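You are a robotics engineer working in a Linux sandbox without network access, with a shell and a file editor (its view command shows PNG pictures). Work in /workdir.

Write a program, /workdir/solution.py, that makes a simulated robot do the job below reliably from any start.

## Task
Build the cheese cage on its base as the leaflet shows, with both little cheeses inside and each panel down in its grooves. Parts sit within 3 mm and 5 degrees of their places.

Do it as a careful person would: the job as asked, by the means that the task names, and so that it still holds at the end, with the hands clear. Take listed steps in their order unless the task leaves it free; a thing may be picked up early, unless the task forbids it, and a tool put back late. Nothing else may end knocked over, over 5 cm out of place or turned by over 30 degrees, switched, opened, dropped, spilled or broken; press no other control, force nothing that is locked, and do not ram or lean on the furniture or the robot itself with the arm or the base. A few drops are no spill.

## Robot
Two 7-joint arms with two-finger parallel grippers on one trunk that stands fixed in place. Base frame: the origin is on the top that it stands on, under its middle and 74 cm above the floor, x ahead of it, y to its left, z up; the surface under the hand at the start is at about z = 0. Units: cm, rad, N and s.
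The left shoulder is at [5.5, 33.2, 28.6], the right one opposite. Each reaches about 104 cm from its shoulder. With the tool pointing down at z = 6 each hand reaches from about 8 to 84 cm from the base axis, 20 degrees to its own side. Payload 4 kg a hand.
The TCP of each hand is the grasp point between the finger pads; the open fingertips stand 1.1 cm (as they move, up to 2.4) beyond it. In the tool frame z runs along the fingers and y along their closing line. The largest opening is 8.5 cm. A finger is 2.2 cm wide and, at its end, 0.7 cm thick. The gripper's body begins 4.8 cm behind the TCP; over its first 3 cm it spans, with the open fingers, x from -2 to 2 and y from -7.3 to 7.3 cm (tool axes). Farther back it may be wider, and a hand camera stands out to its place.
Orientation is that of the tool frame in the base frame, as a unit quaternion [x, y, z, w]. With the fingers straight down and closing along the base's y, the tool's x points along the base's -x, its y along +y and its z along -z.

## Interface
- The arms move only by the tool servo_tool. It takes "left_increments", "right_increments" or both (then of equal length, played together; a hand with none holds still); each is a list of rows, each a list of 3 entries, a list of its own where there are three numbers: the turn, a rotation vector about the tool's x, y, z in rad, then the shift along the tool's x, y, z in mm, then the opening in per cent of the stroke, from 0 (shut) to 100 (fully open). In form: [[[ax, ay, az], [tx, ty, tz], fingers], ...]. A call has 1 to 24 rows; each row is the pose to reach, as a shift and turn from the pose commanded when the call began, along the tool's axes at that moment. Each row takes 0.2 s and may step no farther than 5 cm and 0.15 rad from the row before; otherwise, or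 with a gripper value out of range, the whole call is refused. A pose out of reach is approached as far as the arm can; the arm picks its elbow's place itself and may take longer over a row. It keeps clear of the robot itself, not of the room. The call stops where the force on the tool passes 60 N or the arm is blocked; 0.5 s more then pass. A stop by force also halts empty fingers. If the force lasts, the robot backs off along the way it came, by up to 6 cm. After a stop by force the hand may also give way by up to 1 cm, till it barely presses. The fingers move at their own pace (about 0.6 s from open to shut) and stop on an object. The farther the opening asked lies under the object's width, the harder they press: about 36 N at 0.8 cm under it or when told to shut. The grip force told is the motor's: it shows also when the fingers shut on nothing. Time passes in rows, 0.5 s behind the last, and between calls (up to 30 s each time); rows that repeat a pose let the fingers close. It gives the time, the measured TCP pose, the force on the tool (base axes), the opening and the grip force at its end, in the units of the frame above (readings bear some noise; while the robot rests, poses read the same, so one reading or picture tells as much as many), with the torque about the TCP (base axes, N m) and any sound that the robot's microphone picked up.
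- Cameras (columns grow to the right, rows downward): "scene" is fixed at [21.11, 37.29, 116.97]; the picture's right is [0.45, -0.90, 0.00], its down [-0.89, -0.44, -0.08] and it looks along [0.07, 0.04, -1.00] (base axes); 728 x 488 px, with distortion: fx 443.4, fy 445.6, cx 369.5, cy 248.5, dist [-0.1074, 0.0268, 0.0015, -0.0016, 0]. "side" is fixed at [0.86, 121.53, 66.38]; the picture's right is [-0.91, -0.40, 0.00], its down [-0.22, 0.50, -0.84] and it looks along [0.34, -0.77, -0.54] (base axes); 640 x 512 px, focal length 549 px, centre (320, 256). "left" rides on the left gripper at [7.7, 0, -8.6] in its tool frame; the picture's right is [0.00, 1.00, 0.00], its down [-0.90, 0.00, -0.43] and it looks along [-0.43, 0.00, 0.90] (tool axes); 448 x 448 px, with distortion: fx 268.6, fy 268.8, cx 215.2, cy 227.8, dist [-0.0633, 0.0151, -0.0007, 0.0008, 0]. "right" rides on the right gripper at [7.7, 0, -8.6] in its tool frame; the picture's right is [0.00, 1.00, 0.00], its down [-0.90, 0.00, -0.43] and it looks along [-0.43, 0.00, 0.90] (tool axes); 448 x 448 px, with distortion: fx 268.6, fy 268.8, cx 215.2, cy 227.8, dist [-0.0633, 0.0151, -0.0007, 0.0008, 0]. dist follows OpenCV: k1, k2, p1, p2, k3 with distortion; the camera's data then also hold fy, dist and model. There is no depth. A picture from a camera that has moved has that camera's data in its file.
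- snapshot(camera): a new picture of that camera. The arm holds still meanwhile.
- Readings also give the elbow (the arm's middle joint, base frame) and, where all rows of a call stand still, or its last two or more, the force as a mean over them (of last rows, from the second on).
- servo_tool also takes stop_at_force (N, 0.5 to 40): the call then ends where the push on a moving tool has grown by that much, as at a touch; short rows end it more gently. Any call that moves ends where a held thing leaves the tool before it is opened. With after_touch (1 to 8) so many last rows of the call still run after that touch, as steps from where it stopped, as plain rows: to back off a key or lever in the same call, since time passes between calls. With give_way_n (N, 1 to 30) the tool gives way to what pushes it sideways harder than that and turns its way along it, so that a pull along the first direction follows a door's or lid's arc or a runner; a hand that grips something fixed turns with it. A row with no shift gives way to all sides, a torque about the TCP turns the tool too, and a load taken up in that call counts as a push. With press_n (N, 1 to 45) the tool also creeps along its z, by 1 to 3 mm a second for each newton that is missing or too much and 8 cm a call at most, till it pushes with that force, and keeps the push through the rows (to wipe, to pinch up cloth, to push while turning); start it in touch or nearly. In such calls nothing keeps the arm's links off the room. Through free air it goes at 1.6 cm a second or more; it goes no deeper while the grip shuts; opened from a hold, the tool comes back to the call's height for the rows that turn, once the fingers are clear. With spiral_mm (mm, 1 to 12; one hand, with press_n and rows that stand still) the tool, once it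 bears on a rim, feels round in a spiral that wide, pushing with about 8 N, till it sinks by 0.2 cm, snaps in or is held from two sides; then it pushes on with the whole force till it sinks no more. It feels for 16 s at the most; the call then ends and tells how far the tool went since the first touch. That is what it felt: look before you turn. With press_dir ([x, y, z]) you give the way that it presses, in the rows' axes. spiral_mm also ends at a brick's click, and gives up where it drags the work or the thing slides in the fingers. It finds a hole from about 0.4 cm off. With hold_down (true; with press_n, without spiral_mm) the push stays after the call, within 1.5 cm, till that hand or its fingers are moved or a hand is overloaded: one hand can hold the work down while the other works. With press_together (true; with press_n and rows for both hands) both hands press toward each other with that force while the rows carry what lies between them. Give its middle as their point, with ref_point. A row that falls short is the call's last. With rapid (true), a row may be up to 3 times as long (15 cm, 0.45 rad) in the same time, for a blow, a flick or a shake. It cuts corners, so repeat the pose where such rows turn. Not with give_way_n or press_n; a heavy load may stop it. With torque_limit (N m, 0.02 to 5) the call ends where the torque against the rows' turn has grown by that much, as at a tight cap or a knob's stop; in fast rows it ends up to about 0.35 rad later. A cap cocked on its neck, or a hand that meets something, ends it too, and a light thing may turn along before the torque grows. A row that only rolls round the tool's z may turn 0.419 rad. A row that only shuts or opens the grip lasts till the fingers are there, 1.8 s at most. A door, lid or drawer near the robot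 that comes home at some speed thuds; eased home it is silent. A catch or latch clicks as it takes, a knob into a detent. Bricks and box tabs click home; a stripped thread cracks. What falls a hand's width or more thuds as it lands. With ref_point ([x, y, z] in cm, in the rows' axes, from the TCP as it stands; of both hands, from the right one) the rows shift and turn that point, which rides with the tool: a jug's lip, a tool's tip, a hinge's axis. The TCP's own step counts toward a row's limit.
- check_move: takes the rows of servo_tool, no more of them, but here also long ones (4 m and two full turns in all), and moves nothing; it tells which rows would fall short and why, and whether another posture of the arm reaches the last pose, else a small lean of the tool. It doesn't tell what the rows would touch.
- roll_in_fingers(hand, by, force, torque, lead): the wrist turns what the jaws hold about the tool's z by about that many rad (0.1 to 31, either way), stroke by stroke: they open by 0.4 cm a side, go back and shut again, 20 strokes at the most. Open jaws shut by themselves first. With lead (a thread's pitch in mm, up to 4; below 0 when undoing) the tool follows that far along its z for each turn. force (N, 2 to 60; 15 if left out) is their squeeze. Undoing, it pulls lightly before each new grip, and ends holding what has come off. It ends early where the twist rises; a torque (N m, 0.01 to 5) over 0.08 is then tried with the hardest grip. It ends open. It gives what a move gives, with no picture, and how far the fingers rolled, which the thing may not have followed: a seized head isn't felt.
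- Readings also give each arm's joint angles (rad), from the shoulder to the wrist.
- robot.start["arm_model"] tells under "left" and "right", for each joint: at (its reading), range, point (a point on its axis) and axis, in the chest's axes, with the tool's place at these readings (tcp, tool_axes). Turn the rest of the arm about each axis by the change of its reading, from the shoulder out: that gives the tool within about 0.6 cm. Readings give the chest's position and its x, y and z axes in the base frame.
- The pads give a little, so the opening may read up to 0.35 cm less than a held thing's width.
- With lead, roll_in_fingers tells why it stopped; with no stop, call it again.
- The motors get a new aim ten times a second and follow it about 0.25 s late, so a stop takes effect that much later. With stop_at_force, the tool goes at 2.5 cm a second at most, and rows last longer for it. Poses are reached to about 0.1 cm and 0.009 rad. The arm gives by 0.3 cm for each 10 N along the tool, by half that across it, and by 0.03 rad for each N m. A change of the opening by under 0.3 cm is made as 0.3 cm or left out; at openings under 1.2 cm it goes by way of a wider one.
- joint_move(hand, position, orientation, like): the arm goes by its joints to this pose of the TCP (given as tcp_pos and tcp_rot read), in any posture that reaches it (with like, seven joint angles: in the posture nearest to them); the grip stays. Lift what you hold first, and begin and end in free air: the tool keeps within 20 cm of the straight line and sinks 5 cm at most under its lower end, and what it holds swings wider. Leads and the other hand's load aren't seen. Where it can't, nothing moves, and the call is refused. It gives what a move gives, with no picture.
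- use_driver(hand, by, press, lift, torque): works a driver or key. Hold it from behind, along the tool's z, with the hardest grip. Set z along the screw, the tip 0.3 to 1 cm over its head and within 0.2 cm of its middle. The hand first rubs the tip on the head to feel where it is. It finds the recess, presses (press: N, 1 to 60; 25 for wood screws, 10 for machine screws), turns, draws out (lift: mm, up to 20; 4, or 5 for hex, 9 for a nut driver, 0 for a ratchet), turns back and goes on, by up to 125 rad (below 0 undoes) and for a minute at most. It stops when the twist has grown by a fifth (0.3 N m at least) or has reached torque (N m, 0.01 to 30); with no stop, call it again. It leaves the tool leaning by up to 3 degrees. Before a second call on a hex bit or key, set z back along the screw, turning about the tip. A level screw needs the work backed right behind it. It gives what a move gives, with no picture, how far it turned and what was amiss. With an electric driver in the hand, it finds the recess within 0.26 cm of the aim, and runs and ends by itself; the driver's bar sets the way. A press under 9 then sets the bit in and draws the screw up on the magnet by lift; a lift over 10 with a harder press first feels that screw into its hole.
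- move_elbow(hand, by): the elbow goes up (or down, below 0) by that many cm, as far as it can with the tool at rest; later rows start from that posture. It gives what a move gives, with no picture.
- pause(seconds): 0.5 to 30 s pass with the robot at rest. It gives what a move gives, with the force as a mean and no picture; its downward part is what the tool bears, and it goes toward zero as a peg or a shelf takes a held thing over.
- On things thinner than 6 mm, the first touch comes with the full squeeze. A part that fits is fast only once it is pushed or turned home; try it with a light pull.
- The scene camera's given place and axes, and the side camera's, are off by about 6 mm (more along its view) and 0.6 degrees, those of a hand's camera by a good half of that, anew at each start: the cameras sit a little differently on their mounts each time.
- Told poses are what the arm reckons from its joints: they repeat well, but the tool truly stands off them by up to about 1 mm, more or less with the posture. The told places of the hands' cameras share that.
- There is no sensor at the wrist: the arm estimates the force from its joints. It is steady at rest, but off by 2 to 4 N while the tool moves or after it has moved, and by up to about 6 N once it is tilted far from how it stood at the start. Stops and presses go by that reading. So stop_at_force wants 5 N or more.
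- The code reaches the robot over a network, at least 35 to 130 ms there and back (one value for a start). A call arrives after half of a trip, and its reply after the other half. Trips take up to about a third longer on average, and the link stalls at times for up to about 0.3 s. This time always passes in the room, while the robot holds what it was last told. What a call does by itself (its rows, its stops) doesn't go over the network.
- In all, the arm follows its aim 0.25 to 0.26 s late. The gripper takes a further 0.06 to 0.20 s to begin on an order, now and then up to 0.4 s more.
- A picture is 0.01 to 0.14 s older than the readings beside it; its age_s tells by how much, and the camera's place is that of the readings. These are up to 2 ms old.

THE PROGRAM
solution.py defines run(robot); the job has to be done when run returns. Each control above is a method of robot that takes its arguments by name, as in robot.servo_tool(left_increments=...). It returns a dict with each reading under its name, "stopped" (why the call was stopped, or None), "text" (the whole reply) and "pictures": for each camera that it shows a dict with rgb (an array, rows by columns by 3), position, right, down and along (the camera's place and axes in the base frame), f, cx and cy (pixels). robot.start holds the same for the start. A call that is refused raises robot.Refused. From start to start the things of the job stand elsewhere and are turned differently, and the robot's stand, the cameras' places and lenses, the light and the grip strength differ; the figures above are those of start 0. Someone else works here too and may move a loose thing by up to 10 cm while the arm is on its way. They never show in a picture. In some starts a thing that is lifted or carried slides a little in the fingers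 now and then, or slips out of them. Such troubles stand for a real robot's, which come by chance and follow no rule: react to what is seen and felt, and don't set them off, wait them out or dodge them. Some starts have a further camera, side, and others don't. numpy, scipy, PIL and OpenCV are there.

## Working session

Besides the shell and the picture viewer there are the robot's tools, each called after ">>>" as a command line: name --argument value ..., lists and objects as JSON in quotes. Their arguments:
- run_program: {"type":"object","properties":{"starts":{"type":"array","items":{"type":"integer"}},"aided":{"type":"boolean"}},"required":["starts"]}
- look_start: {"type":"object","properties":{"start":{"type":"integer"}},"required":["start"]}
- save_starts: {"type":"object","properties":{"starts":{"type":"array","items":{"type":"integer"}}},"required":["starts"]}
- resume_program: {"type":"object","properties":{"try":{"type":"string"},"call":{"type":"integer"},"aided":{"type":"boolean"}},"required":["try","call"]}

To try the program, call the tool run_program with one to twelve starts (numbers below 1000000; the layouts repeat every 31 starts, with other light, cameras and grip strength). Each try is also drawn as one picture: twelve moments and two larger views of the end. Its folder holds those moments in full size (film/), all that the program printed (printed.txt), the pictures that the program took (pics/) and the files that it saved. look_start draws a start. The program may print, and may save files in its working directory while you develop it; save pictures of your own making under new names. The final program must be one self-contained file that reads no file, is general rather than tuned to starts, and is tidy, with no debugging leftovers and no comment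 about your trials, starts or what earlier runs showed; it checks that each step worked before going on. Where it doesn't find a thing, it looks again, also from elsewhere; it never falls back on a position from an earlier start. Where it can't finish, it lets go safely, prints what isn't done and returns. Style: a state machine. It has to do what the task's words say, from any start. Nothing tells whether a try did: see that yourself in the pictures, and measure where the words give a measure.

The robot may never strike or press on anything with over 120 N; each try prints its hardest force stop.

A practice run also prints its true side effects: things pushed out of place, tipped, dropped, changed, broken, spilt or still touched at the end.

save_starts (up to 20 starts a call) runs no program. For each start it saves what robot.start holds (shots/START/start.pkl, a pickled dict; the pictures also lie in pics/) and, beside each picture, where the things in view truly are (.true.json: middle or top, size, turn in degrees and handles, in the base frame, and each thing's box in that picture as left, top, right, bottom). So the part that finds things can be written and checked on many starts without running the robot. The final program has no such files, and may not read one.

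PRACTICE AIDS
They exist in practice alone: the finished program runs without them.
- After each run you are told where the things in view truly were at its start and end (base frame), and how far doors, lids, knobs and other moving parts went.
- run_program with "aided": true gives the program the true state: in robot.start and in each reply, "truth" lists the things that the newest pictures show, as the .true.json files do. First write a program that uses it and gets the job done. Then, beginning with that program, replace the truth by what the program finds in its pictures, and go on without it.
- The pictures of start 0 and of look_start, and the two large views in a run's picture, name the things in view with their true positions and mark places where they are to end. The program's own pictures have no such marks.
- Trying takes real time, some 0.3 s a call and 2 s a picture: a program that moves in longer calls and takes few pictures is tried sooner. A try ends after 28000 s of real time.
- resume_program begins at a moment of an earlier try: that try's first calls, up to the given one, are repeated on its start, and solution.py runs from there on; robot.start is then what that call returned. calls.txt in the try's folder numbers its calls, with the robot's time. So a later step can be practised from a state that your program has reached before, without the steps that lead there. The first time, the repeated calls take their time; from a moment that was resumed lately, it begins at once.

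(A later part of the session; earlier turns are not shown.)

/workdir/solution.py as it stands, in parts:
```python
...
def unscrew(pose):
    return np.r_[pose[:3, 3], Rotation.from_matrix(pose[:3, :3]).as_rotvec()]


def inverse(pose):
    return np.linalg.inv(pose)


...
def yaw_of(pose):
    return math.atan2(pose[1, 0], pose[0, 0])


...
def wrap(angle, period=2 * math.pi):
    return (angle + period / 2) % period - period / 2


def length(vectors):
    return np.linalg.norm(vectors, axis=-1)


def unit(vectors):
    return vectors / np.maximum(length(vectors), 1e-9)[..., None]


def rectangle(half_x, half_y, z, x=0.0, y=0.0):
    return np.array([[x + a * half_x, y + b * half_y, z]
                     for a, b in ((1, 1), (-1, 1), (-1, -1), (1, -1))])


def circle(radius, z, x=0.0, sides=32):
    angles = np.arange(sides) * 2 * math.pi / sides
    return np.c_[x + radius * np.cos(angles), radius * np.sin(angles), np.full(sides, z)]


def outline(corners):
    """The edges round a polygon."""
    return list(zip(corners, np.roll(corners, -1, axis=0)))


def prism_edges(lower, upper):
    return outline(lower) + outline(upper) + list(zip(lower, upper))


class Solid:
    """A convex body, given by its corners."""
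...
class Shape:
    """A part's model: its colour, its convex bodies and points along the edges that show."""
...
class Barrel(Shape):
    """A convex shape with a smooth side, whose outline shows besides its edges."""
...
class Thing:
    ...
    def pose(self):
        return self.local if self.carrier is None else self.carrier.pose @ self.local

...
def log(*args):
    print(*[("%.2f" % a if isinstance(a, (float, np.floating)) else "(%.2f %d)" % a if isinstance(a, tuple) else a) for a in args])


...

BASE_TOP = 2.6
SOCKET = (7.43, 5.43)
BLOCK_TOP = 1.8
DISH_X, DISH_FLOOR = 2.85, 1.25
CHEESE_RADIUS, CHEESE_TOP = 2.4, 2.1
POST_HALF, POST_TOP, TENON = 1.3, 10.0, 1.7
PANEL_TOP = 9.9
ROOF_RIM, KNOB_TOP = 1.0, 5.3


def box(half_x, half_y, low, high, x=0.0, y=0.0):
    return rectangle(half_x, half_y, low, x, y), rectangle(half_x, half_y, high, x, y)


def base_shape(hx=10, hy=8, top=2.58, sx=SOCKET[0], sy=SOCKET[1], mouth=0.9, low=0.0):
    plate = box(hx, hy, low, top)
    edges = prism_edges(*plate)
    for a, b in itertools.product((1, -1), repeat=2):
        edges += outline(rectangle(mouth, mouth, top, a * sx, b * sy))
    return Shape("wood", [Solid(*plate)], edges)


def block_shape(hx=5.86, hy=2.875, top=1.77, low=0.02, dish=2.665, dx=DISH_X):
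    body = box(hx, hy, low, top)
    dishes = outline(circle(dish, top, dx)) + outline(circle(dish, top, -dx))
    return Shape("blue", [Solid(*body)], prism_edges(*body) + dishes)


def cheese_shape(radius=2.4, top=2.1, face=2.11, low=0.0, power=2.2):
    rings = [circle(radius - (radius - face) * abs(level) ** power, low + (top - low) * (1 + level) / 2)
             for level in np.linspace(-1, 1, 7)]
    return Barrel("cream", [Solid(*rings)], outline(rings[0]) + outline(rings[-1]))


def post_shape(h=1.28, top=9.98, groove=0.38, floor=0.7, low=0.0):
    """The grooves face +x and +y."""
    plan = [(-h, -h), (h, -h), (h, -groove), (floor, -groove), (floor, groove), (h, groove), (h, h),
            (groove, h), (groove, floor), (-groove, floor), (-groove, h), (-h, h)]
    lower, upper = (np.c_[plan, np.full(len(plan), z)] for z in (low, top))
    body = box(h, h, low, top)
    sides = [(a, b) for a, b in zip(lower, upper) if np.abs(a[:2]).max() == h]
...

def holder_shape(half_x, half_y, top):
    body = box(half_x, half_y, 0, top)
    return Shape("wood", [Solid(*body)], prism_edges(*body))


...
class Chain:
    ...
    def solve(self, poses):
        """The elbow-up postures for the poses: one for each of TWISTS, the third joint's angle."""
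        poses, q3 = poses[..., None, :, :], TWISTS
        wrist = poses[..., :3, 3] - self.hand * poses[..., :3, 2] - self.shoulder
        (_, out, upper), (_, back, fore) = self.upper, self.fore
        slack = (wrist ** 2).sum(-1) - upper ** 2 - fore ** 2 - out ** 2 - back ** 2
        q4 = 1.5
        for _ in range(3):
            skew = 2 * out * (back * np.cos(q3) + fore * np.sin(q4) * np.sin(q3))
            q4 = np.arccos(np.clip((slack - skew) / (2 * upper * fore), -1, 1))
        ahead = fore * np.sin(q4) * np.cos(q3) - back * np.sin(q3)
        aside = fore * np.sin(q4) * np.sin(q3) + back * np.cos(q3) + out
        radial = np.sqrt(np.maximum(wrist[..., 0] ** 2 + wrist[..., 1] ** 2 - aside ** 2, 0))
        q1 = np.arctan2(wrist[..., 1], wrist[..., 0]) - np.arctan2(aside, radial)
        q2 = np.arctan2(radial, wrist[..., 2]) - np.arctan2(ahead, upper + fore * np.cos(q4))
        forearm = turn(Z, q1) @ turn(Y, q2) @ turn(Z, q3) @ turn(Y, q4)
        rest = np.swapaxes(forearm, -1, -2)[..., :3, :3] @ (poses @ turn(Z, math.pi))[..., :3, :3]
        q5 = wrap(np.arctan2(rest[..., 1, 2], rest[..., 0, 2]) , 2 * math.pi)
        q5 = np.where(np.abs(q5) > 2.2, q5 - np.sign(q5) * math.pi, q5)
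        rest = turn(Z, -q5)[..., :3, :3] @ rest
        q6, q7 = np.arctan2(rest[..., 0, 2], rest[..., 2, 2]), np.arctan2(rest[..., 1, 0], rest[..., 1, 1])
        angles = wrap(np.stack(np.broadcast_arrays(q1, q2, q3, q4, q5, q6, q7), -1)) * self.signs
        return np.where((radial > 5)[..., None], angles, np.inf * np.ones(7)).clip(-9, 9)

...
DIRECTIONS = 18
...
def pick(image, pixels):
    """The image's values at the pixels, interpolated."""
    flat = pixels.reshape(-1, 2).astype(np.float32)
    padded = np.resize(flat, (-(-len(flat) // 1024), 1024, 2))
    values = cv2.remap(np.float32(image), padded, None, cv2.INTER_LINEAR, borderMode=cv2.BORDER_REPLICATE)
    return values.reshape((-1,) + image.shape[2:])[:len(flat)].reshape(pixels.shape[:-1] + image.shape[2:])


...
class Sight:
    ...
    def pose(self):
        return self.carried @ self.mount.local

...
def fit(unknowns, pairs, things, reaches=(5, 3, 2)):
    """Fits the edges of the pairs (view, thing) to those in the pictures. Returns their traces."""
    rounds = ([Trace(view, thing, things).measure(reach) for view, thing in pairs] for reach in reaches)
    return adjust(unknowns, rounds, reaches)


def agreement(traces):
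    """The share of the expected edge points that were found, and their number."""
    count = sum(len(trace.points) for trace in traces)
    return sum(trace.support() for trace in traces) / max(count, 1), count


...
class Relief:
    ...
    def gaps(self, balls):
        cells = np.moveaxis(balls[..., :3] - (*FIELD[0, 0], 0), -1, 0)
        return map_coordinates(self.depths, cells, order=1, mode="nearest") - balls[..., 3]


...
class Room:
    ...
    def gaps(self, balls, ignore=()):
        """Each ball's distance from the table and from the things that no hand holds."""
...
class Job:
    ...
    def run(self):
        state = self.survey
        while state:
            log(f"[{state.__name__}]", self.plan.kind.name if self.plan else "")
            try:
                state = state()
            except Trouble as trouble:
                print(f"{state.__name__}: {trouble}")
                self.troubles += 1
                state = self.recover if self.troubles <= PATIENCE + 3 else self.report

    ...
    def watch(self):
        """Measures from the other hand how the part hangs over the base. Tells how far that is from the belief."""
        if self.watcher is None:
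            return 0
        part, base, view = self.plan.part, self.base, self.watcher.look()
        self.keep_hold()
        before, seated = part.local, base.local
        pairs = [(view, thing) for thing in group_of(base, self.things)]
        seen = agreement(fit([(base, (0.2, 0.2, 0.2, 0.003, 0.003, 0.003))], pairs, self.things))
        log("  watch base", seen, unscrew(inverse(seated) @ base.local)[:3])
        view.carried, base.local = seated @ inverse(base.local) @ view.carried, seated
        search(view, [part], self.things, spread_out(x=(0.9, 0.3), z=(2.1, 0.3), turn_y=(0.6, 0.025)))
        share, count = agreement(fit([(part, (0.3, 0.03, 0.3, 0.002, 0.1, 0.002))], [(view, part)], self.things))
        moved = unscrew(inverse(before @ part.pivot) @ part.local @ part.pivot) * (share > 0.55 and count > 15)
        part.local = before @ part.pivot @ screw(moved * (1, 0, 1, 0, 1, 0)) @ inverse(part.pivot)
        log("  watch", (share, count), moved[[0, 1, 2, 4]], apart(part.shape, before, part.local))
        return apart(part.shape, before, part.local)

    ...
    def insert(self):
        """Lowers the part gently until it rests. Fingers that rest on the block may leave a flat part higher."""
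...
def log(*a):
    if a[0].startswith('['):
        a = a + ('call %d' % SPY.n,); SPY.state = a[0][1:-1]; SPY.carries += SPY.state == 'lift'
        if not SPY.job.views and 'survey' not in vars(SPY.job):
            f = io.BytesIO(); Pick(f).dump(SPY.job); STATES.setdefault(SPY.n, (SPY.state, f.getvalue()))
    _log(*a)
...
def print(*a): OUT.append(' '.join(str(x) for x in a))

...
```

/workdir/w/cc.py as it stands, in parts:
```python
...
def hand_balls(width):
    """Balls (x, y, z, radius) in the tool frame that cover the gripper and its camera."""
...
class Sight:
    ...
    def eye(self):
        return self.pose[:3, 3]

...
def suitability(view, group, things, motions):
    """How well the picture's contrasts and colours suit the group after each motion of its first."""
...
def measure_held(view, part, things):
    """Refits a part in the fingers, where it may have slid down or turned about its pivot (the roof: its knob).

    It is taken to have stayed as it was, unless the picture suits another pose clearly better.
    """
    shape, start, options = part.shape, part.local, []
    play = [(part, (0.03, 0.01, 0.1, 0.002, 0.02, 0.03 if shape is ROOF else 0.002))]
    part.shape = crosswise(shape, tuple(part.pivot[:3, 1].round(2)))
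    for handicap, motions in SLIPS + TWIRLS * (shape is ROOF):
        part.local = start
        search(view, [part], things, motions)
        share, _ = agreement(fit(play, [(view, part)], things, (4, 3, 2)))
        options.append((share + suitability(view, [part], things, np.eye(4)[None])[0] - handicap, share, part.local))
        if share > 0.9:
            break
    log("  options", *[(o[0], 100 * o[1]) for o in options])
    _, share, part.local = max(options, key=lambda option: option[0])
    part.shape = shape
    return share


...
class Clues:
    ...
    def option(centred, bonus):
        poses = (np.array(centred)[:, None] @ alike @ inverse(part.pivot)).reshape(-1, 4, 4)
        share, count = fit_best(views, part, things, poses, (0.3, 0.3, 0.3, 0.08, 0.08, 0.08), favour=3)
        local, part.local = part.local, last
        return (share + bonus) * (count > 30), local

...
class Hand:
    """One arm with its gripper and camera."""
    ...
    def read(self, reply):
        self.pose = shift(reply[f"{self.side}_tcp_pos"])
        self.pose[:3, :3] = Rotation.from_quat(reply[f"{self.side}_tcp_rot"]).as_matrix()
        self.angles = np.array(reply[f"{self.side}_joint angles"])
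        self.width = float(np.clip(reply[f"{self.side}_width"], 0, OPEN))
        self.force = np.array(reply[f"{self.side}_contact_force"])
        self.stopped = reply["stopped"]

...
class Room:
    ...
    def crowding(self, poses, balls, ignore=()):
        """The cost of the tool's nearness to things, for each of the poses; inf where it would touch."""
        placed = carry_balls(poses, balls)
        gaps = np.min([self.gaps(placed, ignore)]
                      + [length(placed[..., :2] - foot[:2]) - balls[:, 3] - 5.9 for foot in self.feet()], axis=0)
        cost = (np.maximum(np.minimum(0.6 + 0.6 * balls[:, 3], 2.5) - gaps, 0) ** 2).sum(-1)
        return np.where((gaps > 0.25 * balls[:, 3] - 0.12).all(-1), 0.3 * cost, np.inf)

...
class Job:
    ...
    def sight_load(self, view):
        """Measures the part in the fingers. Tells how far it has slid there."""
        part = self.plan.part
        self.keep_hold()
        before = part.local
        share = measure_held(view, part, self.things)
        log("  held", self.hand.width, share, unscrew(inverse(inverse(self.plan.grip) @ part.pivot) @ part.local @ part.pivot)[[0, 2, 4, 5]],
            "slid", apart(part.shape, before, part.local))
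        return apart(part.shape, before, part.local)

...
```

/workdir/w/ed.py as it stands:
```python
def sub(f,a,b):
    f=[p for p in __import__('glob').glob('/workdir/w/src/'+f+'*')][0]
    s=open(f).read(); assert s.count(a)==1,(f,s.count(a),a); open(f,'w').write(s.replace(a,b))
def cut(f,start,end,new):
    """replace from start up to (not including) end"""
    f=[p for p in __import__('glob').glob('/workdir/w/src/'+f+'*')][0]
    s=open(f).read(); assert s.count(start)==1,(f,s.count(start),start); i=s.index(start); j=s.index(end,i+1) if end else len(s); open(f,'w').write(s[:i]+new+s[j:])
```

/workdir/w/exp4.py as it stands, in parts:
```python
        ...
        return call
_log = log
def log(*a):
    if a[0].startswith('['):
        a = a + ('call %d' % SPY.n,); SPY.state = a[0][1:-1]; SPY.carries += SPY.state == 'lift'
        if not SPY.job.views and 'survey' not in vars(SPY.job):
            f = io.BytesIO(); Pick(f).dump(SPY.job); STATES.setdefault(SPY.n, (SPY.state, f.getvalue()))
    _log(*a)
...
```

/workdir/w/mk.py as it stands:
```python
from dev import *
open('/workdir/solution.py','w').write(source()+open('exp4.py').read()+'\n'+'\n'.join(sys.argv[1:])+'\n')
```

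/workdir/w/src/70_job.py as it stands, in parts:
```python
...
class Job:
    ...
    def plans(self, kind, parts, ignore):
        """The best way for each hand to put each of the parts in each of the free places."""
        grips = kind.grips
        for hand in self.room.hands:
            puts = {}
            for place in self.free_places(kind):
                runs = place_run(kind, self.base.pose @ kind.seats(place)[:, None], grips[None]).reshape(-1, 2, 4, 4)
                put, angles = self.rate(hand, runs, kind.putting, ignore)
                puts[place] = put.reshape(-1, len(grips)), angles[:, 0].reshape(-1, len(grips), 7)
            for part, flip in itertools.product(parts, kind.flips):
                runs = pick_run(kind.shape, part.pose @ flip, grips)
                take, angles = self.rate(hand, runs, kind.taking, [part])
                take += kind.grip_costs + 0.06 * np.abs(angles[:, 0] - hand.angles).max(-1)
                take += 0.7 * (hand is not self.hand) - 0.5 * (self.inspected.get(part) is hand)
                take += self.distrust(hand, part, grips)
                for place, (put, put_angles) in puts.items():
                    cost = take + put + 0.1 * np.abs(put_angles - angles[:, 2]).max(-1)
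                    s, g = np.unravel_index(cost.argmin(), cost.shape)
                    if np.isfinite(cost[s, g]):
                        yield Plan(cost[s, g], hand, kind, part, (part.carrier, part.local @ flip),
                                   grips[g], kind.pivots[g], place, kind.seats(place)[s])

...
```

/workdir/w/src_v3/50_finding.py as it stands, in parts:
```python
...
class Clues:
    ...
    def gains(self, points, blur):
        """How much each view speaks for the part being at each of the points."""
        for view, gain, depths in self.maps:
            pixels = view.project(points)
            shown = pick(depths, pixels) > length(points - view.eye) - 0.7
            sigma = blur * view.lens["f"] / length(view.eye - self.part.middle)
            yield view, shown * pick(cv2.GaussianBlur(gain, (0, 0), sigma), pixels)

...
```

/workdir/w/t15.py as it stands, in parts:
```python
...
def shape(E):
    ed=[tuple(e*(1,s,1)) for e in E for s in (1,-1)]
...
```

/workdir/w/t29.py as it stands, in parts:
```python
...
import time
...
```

View /workdir/w/a.png

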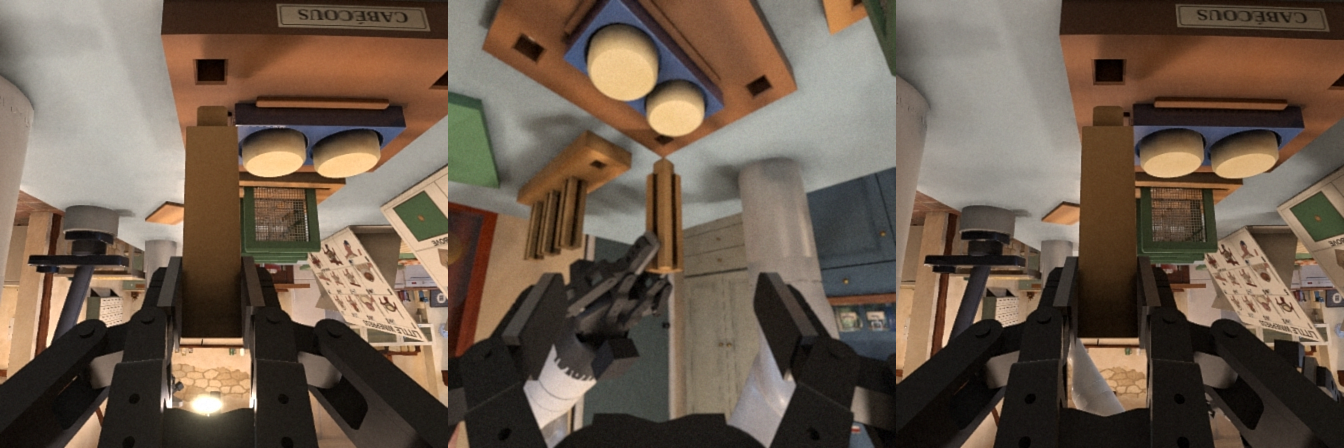

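```bash
cd /workdir/w; cat > e.py <<'E'
from ed import *
sub('70','''        """The best way for each hand to put each of the parts in each of the free places."""
''','''        """The best way for each hand to put each of the parts in each of the free places.

        The things to ignore may be gone by then: ways that they bar now only cost more.
        """
''')
sub('70','''                puts[place] = put.reshape(-1, len(grips)), angles[:, 0].reshape(-1, len(grips), 7)
''','''                puts[place] = put.reshape(-1, len(grips)), angles[:, 0].reshape(-1, len(grips), 7), runs[:, 1]
''')
sub('70','''                for place, (put, put_angles) in puts.items():
                    cost = take + put + 0.1 * np.abs(put_angles - angles[:, 2]).max(-1)
''','''                rated = [thing for thing in self.things if thing is part or thing not in ignore]
                for place, (put, put_angles, downs) in puts.items():
                    cost = take + put + 0.1 * np.abs(put_angles - angles[:, 2]).max(-1)
                    fit_for = np.isfinite(cost)
                    cost[fit_for] += self.room.crowding(downs[fit_for.ravel()], hand_balls(kind.width), rated).clip(0, 15)
''')
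s=open('src/70_job.py').read().replace('fit_for','open_'); s=s.replace('open_','able'); open('src/70_job.py','w').write(s)
E
grep -c "open_" src/70_job.py; python3 e.py; cp o_new.txt o_old.txt; time python3 t29.py > o_new.txt; diff o_old.txt o_new.txt | head -40
```

```text
0
1c1
< 0 15 l1.1/0.30 l0.8/0.30 l1.0/0.45 l0.1/0.00 l0.4/0.15 l0.5/0.45 l1.4/0.45 l0.4/0.15 l0.5/0.30 l0.5/0.30 l1.2/0.60 l0.2/0.15
---
> 0 15 l1.1/0.30 l0.8/0.30 l1.0/0.45 l0.1/0.00 l0.3/0.00 l0.5/0.45 l1.4/0.45 l0.4/0.15 l0.5/0.30 l0.5/0.30 l1.2/0.60 l0.2/0.15
28c28
< 27 15 l1.3/0.45 l0.9/0.30 l1.1/0.45 l0.2/0.15 l0.4/0.15 l1.0/0.60 r2.1/0.75 r0.4/0.00 l1.2/0.30 l0.5/0.15 l2.6/0.75 l0.4/0.30
---
> 27 15 l1.3/0.45 l0.9/0.30 l1.1/0.45 l0.2/0.15 l0.4/0.15 l1.2/0.60 r2.1/0.75 r0.4/0.00 l1.2/0.30 l0.5/0.15 l2.6/0.75 l0.4/0.30
real	4m2.668s
user	4m2.244s
sys	0m0.862s
```

```bash
cd /workdir/w; cat mkfinal.py; cat src/15_log.py; cat src/10_geometry.py; python3 mkfinal.py; awk 'length>120{print FILENAME": "FNR": "$0}' ../solution.py; python3 undef.py ../solution.py
```

```text
"""final build: no logging, no spy"""
import ast, glob, re
src=''.join(open(f).read() for f in sorted(glob.glob('/workdir/w/src/[0-8]*.py')) if '15_log' not in f)
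lines=src.split('\n'); drop=set()
def is_log(n): return isinstance(n,ast.Expr) and isinstance(n.value,ast.Call) and getattr(n.value.func,'id','')=='log'
for n in ast.walk(ast.parse(src)):
    if is_log(n): drop|=set(range(n.lineno-1,n.end_lineno))
out='\n'.join(l for k,l in enumerate(lines) if k not in drop)
out=re.sub(r'\n+# -{20,}',lambda m:'\n\n\n'+m.group(0).lstrip('\n'),out)
out=out.rstrip('\n')+'\n'
ast.parse(out)
open('/workdir/solution.py','w').write(out)
print(len(out.split('\n')),'lines;', sum(len(l)>120 for l in out.split('\n')),'long')


def log(*args):
    print(*[("%.2f" % a if isinstance(a, (float, np.floating)) else "(%.2f %d)" % a if isinstance(a, tuple) else a) for a in args])


def where(thing):
    return "%s %.0f t%.0f" % (thing.middle.round(2), math.degrees(yaw_of(thing.pose)), math.degrees(tilt_of(thing.pose)))


np.set_printoptions(precision=2, suppress=True, linewidth=170)
"""Builds the cheese cage: draining block, cheeses, posts, long panels, short panels, roof.

Things are found by their colours, measured by fitting their edges in the hand cameras'
pictures, and put in place one by one by a state machine (class Job).
Units are cm, rad and N; poses are 4 x 4 matrices in the robot's base frame.
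"""
import dataclasses
import functools
import itertools
import math

import cv2
import numpy as np
from scipy.ndimage import distance_transform_edt, map_coordinates, maximum_filter
from scipy.optimize import linear_sum_assignment
from scipy.spatial import ConvexHull, cKDTree
from scipy.spatial.transform import Rotation

# ----------------------------------------------------------------------------- geometry

X, Y, Z = np.eye(3)
HALVES, QUARTERS, ALL_ROUND = (np.arange(parts) * 2 * math.pi / parts for parts in (2, 4, 24))


def shift(*offset):
    """The pose that shifts by the offset (one vector, an array of them, or x, y, z)."""
    offset = np.asarray(offset[0] if len(offset) == 1 else offset, float)
    pose = np.tile(np.eye(4), offset.shape[:-1] + (1, 1))
    pose[..., :3, 3] = offset
    return pose


def turn(axis, angle):
    """The pose that turns about the x, y or z axis by the angle (or an array of angles)."""
    k = int(np.argmax(axis))
    i, j = (k + 1) % 3, (k + 2) % 3
    pose = np.tile(np.eye(4), np.shape(angle) + (1, 1))
    pose[..., i, i] = pose[..., j, j] = np.cos(angle)
    pose[..., j, i] = np.sin(angle)
    pose[..., i, j] = -np.sin(angle)
    return pose


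SQUARE_TURNS = np.array([turn(Z, yaw) @ side for yaw in QUARTERS
                         for side in (*turn(X, QUARTERS), *turn(Y, QUARTERS[1::2]))])


def screw(motion):
    """The pose for a shift (first three numbers) and a rotation vector (last three)."""
    pose = shift(motion[:3])
    pose[:3, :3] = cv2.Rodrigues(np.array(motion[3:], float))[0]
    return pose


def unscrew(pose):
    return np.r_[pose[:3, 3], Rotation.from_matrix(pose[:3, :3]).as_rotvec()]


def inverse(pose):
    return np.linalg.inv(pose)


def move(pose, points):
    """The points as the pose (or each of an array of poses) carries them."""
    if pose.ndim == 2:
        return points @ pose[:3, :3].T + pose[:3, 3]
    return points @ np.swapaxes(pose[..., :3, :3], -1, -2) + pose[..., None, :3, 3]


def raised(poses, height):
    return shift(np.multiply.outer(height, Z)) @ poses


def standing(x, y, yaw, z=0.0):
    return shift(x, y, z) @ turn(Z, yaw)


def yaw_of(pose):
    return math.atan2(pose[1, 0], pose[0, 0])


def tilt_of(pose):
    return math.acos(np.clip(pose[2, 2], -1, 1))


def wrap(angle, period=2 * math.pi):
    return (angle + period / 2) % period - period / 2


def length(vectors):
    return np.linalg.norm(vectors, axis=-1)


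def unit(vectors):
    return vectors / np.maximum(length(vectors), 1e-9)[..., None]


def rectangle(half_x, half_y, z, x=0.0, y=0.0):
    return np.array([[x + a * half_x, y + b * half_y, z]
                     for a, b in ((1, 1), (-1, 1), (-1, -1), (1, -1))])


def circle(radius, z, x=0.0, sides=32):
    angles = np.arange(sides) * 2 * math.pi / sides
    return np.c_[x + radius * np.cos(angles), radius * np.sin(angles), np.full(sides, z)]


def outline(corners):
    """The edges round a polygon."""
    return list(zip(corners, np.roll(corners, -1, axis=0)))


def prism_edges(lower, upper):
    return outline(lower) + outline(upper) + list(zip(lower, upper))


class Solid:
    """A convex body, given by its corners."""

    def __init__(self, *corners):
        self.corners = np.vstack(corners)
        planes = ConvexHull(self.corners).equations
        planes = planes[np.unique(planes.round(4) + 0.0, axis=0, return_index=True)[1]]
        self.normals, self.offsets = planes[:, :3], planes[:, 3]
        self.middle = (self.corners.min(0) + self.corners.max(0)) / 2
        self.half = np.ptp(self.corners, axis=0) / 2

    def distance(self, points):
        """How far the points lie outside at least; below 0 inside."""
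        beyond = length(np.maximum(np.abs(points - self.middle) - self.half, 0))
        planes = (points @ self.normals.T + self.offsets).max(-1)
        return np.where(planes > 0, np.maximum(planes, beyond), planes)

    def hit(self, eye, points, grow=0.0):
        """Where the rays from the eye (0) through the points (1) enter; inf where they miss."""
        height = self.normals @ eye + self.offsets - grow
        rate = (points - eye) @ self.normals.T
        cut = -height / np.where(np.abs(rate) < 1e-9, 1e-9, rate)
        enter = np.where(rate <= -1e-9, cut, 0).max(-1)
        leave = np.where(rate > -1e-9, cut, np.inf).min(-1)
        return np.where(enter < leave, enter, np.inf)


def along_edges(edges, step):
    """Points along the edges, about a step apart, and the edges' directions there."""
    points, tangents = [], []
    for start, end in edges:
        count = max(1, round(length(end - start) / step))
        points.append(start + np.outer((np.arange(count) + 0.5) / count, end - start))
        tangents.append(np.tile(unit(end - start), (count, 1)))
    return np.vstack(points), np.vstack(tangents)


class Shape:
    """A part's model: its colour, its convex bodies and points along the edges that show."""

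    def __init__(self, colour, solids, edges, step=0.2):
        self.colour, self.solids = colour, solids
        self.points, self.tangents = along_edges(edges, step)
        self.corners = np.vstack([solid.corners for solid in solids])
        self.middle = (self.corners.min(0) + self.corners.max(0)) / 2
        self.size, self.radius = np.ptp(self.corners, axis=0), length(self.corners - self.middle).max()

    def edges_from(self, eye):
        return self.points, self.tangents


class Barrel(Shape):
    """A convex shape with a smooth side, whose outline shows besides its edges."""

    def edges_from(self, eye):
        rays, ahead = self.corners - eye, unit(self.middle - eye)
        flat = rays @ np.linalg.svd(ahead[None])[2][1:].T / (rays @ ahead)[:, None]
        points, tangents = along_edges(outline(self.corners[ConvexHull(flat).vertices]), 0.2)
        aside = cKDTree(self.points).query(points)[0] > 0.15
        return np.vstack([self.points, points[aside]]), np.vstack([self.tangents, tangents[aside]])


def apart(shape, pose, other):
    """How far any corner of the shape lies apart in two poses."""
    return length(move(pose, shape.corners) - move(other, shape.corners)).max()


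class Thing:
    """A shape somewhere: its pose counts from its carrier (a holder, the base or a hand)."""

    def __init__(self, name, shape, local=None, carrier=None):
        self.name, self.shape, self.local, self.carrier = name, shape, local, carrier
        self.pivot = np.eye(4)

    @property
    def pose(self):
        return self.local if self.carrier is None else self.carrier.pose @ self.local

    @property
    def middle(self):
        return move(self.pose, self.shape.middle)

    def place(self, local):
        """Gives it another pose for the same lie, while its pivot stays where it is."""
        self.local, self.pivot = local, inverse(local) @ self.local @ self.pivot

    def hand_to(self, carrier):
        pose = self.pose
        self.carrier = carrier
        self.local = pose if carrier is None else inverse(carrier.pose) @ pose

    def distance(self, points):
        points = move(inverse(self.pose), points)
        return np.min([solid.distance(points) for solid in self.shape.solids], axis=0)

    def hit(self, eye, points, grow=0.0):
        back = inverse(self.pose)
        eye, points = move(back, eye), move(back, points)
        return np.min([solid.hit(eye, points, grow) for solid in self.shape.solids], axis=0)

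2199 lines; 4 long
../solution.py: 1025:         lines = np.array([directions == k for k in range(DIRECTIONS)]) & ~maximum_filter(known, (3, 7, 7), mode="wrap") > 0
../solution.py: 1045:                 total += (shown * pick(tint, pixels)).mean(-1) * np.sqrt(np.abs(sights) @ unit(1 / self.part.shape.size))
../solution.py: 1289:         gains = (room[-1].clip(max=8) - room[0] - 0.1 * length(shifts[:, 0])) * (gaps > gaps[0].clip(max=0.5) - 0.3).all(0)
../solution.py: 1669:             return (self.room.unseen.gaps(np.c_[points * (1, 1, 0), points[:, 0] * 0]) > -2) & (length(points - leads) > 9).all(0)
undefined {}
unused ['BLOCK_TOP', 'CHEESE_RADIUS', 'CHEESE_TOP', 'POST_HALF', 'yaw_of']
```

```bash
cd /workdir/w; cat > e.py <<'E'
from ed import *
sub('10','''def yaw_of(pose):
    return math.atan2(pose[1, 0], pose[0, 0])


''','')
sub('15','def where(thing):','''def yaw_of(pose):
    return math.atan2(pose[1, 0], pose[0, 0])


def where(thing):''')
sub('10','''def wrap(angle, period=2 * math.pi):
    return (angle + period / 2) % period - period / 2''','''def wrap(angle):
    return (angle + math.pi) % (2 * math.pi) - math.pi''')
sub('30','q5 = wrap(np.arctan2(rest[..., 1, 2], rest[..., 0, 2]) , 2 * math.pi)','q5 = np.arctan2(rest[..., 1, 2], rest[..., 0, 2])')
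cut('20','BASE_TOP = 2.6','def holder_shape','''BASE_TOP = 2.6
SOCKET = (7.43, 5.43)
DISH_X, DISH_FLOOR = 2.85, 1.25
POST_TOP, TENON = 10.0, 1.7
PANEL_TOP = 9.9
ROOF_RIM, KNOB_TOP = 1.0, 5.3


def box(half_x, half_y, low, high):
    return rectangle(half_x, half_y, low), rectangle(half_x, half_y, high)


def base_shape():
    top = BASE_TOP - 0.02
    plate = box(10, 8, 0, top)
    edges = prism_edges(*plate)
    for a, b in itertools.product((1, -1), repeat=2):
        edges += outline(rectangle(0.9, 0.9, top, a * SOCKET[0], b * SOCKET[1]))
    return Shape("wood", [Solid(*plate)], edges)


def block_shape():
    top, dish = 1.77, 2.665
    body = box(5.86, 2.875, 0.02, top)
    dishes = outline(circle(dish, top, DISH_X)) + outline(circle(dish, top, -DISH_X))
    return Shape("blue", [Solid(*body)], prism_edges(*body) + dishes)


def cheese_shape():
    """A disc with a bulging side."""
    radius, bulge, top = 2.4, 0.29, 2.1
    rings = [circle(radius - bulge * abs(level) ** 2.2, top * (1 + level) / 2) for level in np.linspace(-1, 1, 7)]
    return Barrel("cream", [Solid(*rings)], outline(rings[0]) + outline(rings[-1]))


def post_shape():
    """The grooves face +x and +y."""
    h, groove, floor, top = 1.28, 0.38, 0.7, POST_TOP - 0.02
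    plan = [(-h, -h), (h, -h), (h, -groove), (floor, -groove), (floor, groove), (h, groove), (h, h),
            (groove, h), (groove, floor), (-groove, floor), (-groove, h), (-h, h)]
    lower, upper = (np.c_[plan, np.full(len(plan), z)] for z in (0, top))
    body, tenon = box(h, h, 0, top), box(0.8, 0.8, -TENON, 0)
    sides = [(a, b) for a, b in zip(lower, upper) if np.abs(a[:2]).max() == h]
    return Shape("wood", [Solid(*body), Solid(*tenon)],
                 outline(body[0]) + outline(upper) + sides + outline(tenon[0]) + list(zip(*tenon)))


def panel_shape(half):
    """The panel is a little thinner and shorter towards its top and bottom."""
    body, ends = box(half, 0.3, 0.8, PANEL_TOP - 0.8), box(half - 0.15, 0.19, 0, PANEL_TOP)
    edges = outline(ends[0]) + outline(ends[1]) + outline(body[0])[1::2] + outline(body[1])[1::2]
    for lower, upper in ((ends[0], body[0]), body, (body[1], ends[1])):
        edges += zip(lower, upper)
    return Shape("green", [Solid(*body, *ends)], edges)


def roof_shape():
    skirt, ridge = box(9.7, 7.7, 0, 1.45), 2.9
    knob = circle(1.3, ridge, sides=12), circle(1.3, KNOB_TOP, sides=12)
    return Shape("green", [Solid(*skirt, rectangle(3.7, 1.7, ridge)), Solid(*knob)], prism_edges(*skirt))


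''')
sub('50','''        lines = np.array([directions == k for k in range(DIRECTIONS)]) & ~maximum_filter(known, (3, 7, 7), mode="wrap") > 0
''','''        known = maximum_filter(known, (3, 7, 7), mode="wrap")
        lines = np.array([directions == k for k in range(DIRECTIONS)]) & (known == 0)
''')
sub('50','''                total += (shown * pick(tint, pixels)).mean(-1) * np.sqrt(np.abs(sights) @ unit(1 / self.part.shape.size))
''','''                breadth = np.sqrt(np.abs(sights) @ unit(1 / self.part.shape.size))
                total += breadth * (shown * pick(tint, pixels)).mean(-1)
''')
sub('60','''        gains = (room[-1].clip(max=8) - room[0] - 0.1 * length(shifts[:, 0])) * (gaps > gaps[0].clip(max=0.5) - 0.3).all(0)
        return [shifts[k, 0] for k in np.argsort(-gains) if gains[k] > 0.5]''','''        gains = room[-1].clip(max=8) - room[0] - 0.1 * length(shifts[:, 0])
        free = (gaps > gaps[0].clip(max=0.5) - 0.3).all(0)
        return [shifts[k, 0] for k in np.argsort(-gains) if free[k] and gains[k] > 0.5]''')
sub('70','''            return (self.room.unseen.gaps(np.c_[points * (1, 1, 0), points[:, 0] * 0]) > -2) & (length(points - leads) > 9).all(0)
''','''            on_table = self.room.unseen.gaps(np.insert(points * (1, 1, 0), 3, 0, axis=-1)) > -2
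            return on_table & (length(points - leads) > 9).all(0)
''')
sub('70','''            except Trouble as trouble:''','''            except (Trouble, self.room.robot.Refused, ValueError) as trouble:''')
sub('70','''        seen = agreement(fit([(base, (0.2, 0.2, 0.2, 0.003, 0.003, 0.003))], pairs, self.things))
        log("  watch base", seen, unscrew(inverse(seated) @ base.local)[:3])
''','''        fit([(base, (0.2, 0.2, 0.2, 0.003, 0.003, 0.003))], pairs, self.things)
''')
E
python3 e.py; grep -n "wrap(" src/*.py; cat > lint.py <<'E'
import ast,sys
t=ast.parse(open('/workdir/solution.py').read())
for f in ast.walk(t):
    if isinstance(f,ast.FunctionDef):
        st={n.id for n in ast.walk(f) if isinstance(n,ast.Name) and isinstance(n.ctx,ast.Store)}|{a.arg for a in f.args.args}
        ld={n.id for n in ast.walk(f) if isinstance(n,ast.Name) and isinstance(n.ctx,ast.Load)}
        u=st-ld-{'_','self'}
        if u: print(f.name,u)
at={n.attr for n in ast.walk(t) if isinstance(n,ast.Attribute) and isinstance(n.ctx,ast.Store)}-{n.attr for n in ast.walk(t) if isinstance(n,ast.Attribute) and isinstance(n.ctx,ast.Load)}
print('attrs',at)
E
python3 mkfinal.py; python3 undef.py ../solution.py; python3 lint.py
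```

```text
src/10_geometry.py:82:def wrap(angle):
src/30_arm.py:140:        angles = wrap(np.stack(np.broadcast_arrays(q1, q2, q3, q4, q5, q6, q7), -1)) * self.signs
2199 lines; 0 long
undefined {}
unused []
edges_from {'eye'}
sight_load {'share'}
attrs {'force'}
```

```bash
cd /workdir/w; cat > e.py <<'E'
from ed import *
sub('60','''        self.force = np.array(reply[f"{self.side}_contact_force"])
''','')
sub('70','''        share = measure_held(view, part, self.things)
        log("  held", self.hand.width, share, ''','''        measure_held(view, part, self.things)
        log("  held", self.hand.width, ''')
sub('50','''        options.append((share + suitability(view, [part], things, np.eye(4)[None])[0] - handicap, share, part.local))''','''        options.append((share + suitability(view, [part], things, np.eye(4)[None])[0] - handicap, part.local))''')
sub('50','''    log("  options", *[(o[0], 100 * o[1]) for o in options])
    _, share, part.local = max(options, key=lambda option: option[0])
    part.shape = shape
    return share
''','''    log("  options", *[o[0] for o in options])
    _, part.local = max(options, key=lambda option: option[0])
    part.shape = shape
''')
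s=open('exp4.py').read()
s=s.replace("_log = log\n","_log = log\n_read = Hand.read\ndef read(self, reply):\n    _read(self, reply); self.force = np.array(reply[self.side + '_contact_force'])\nHand.read = read\n")
open('exp4.py','w').write(s)
E
python3 e.py; python3 mkfinal.py; python3 lint.py; python3 mk.py
```

```text
2197 lines; 0 long
edges_from {'eye'}
attrs set()
```

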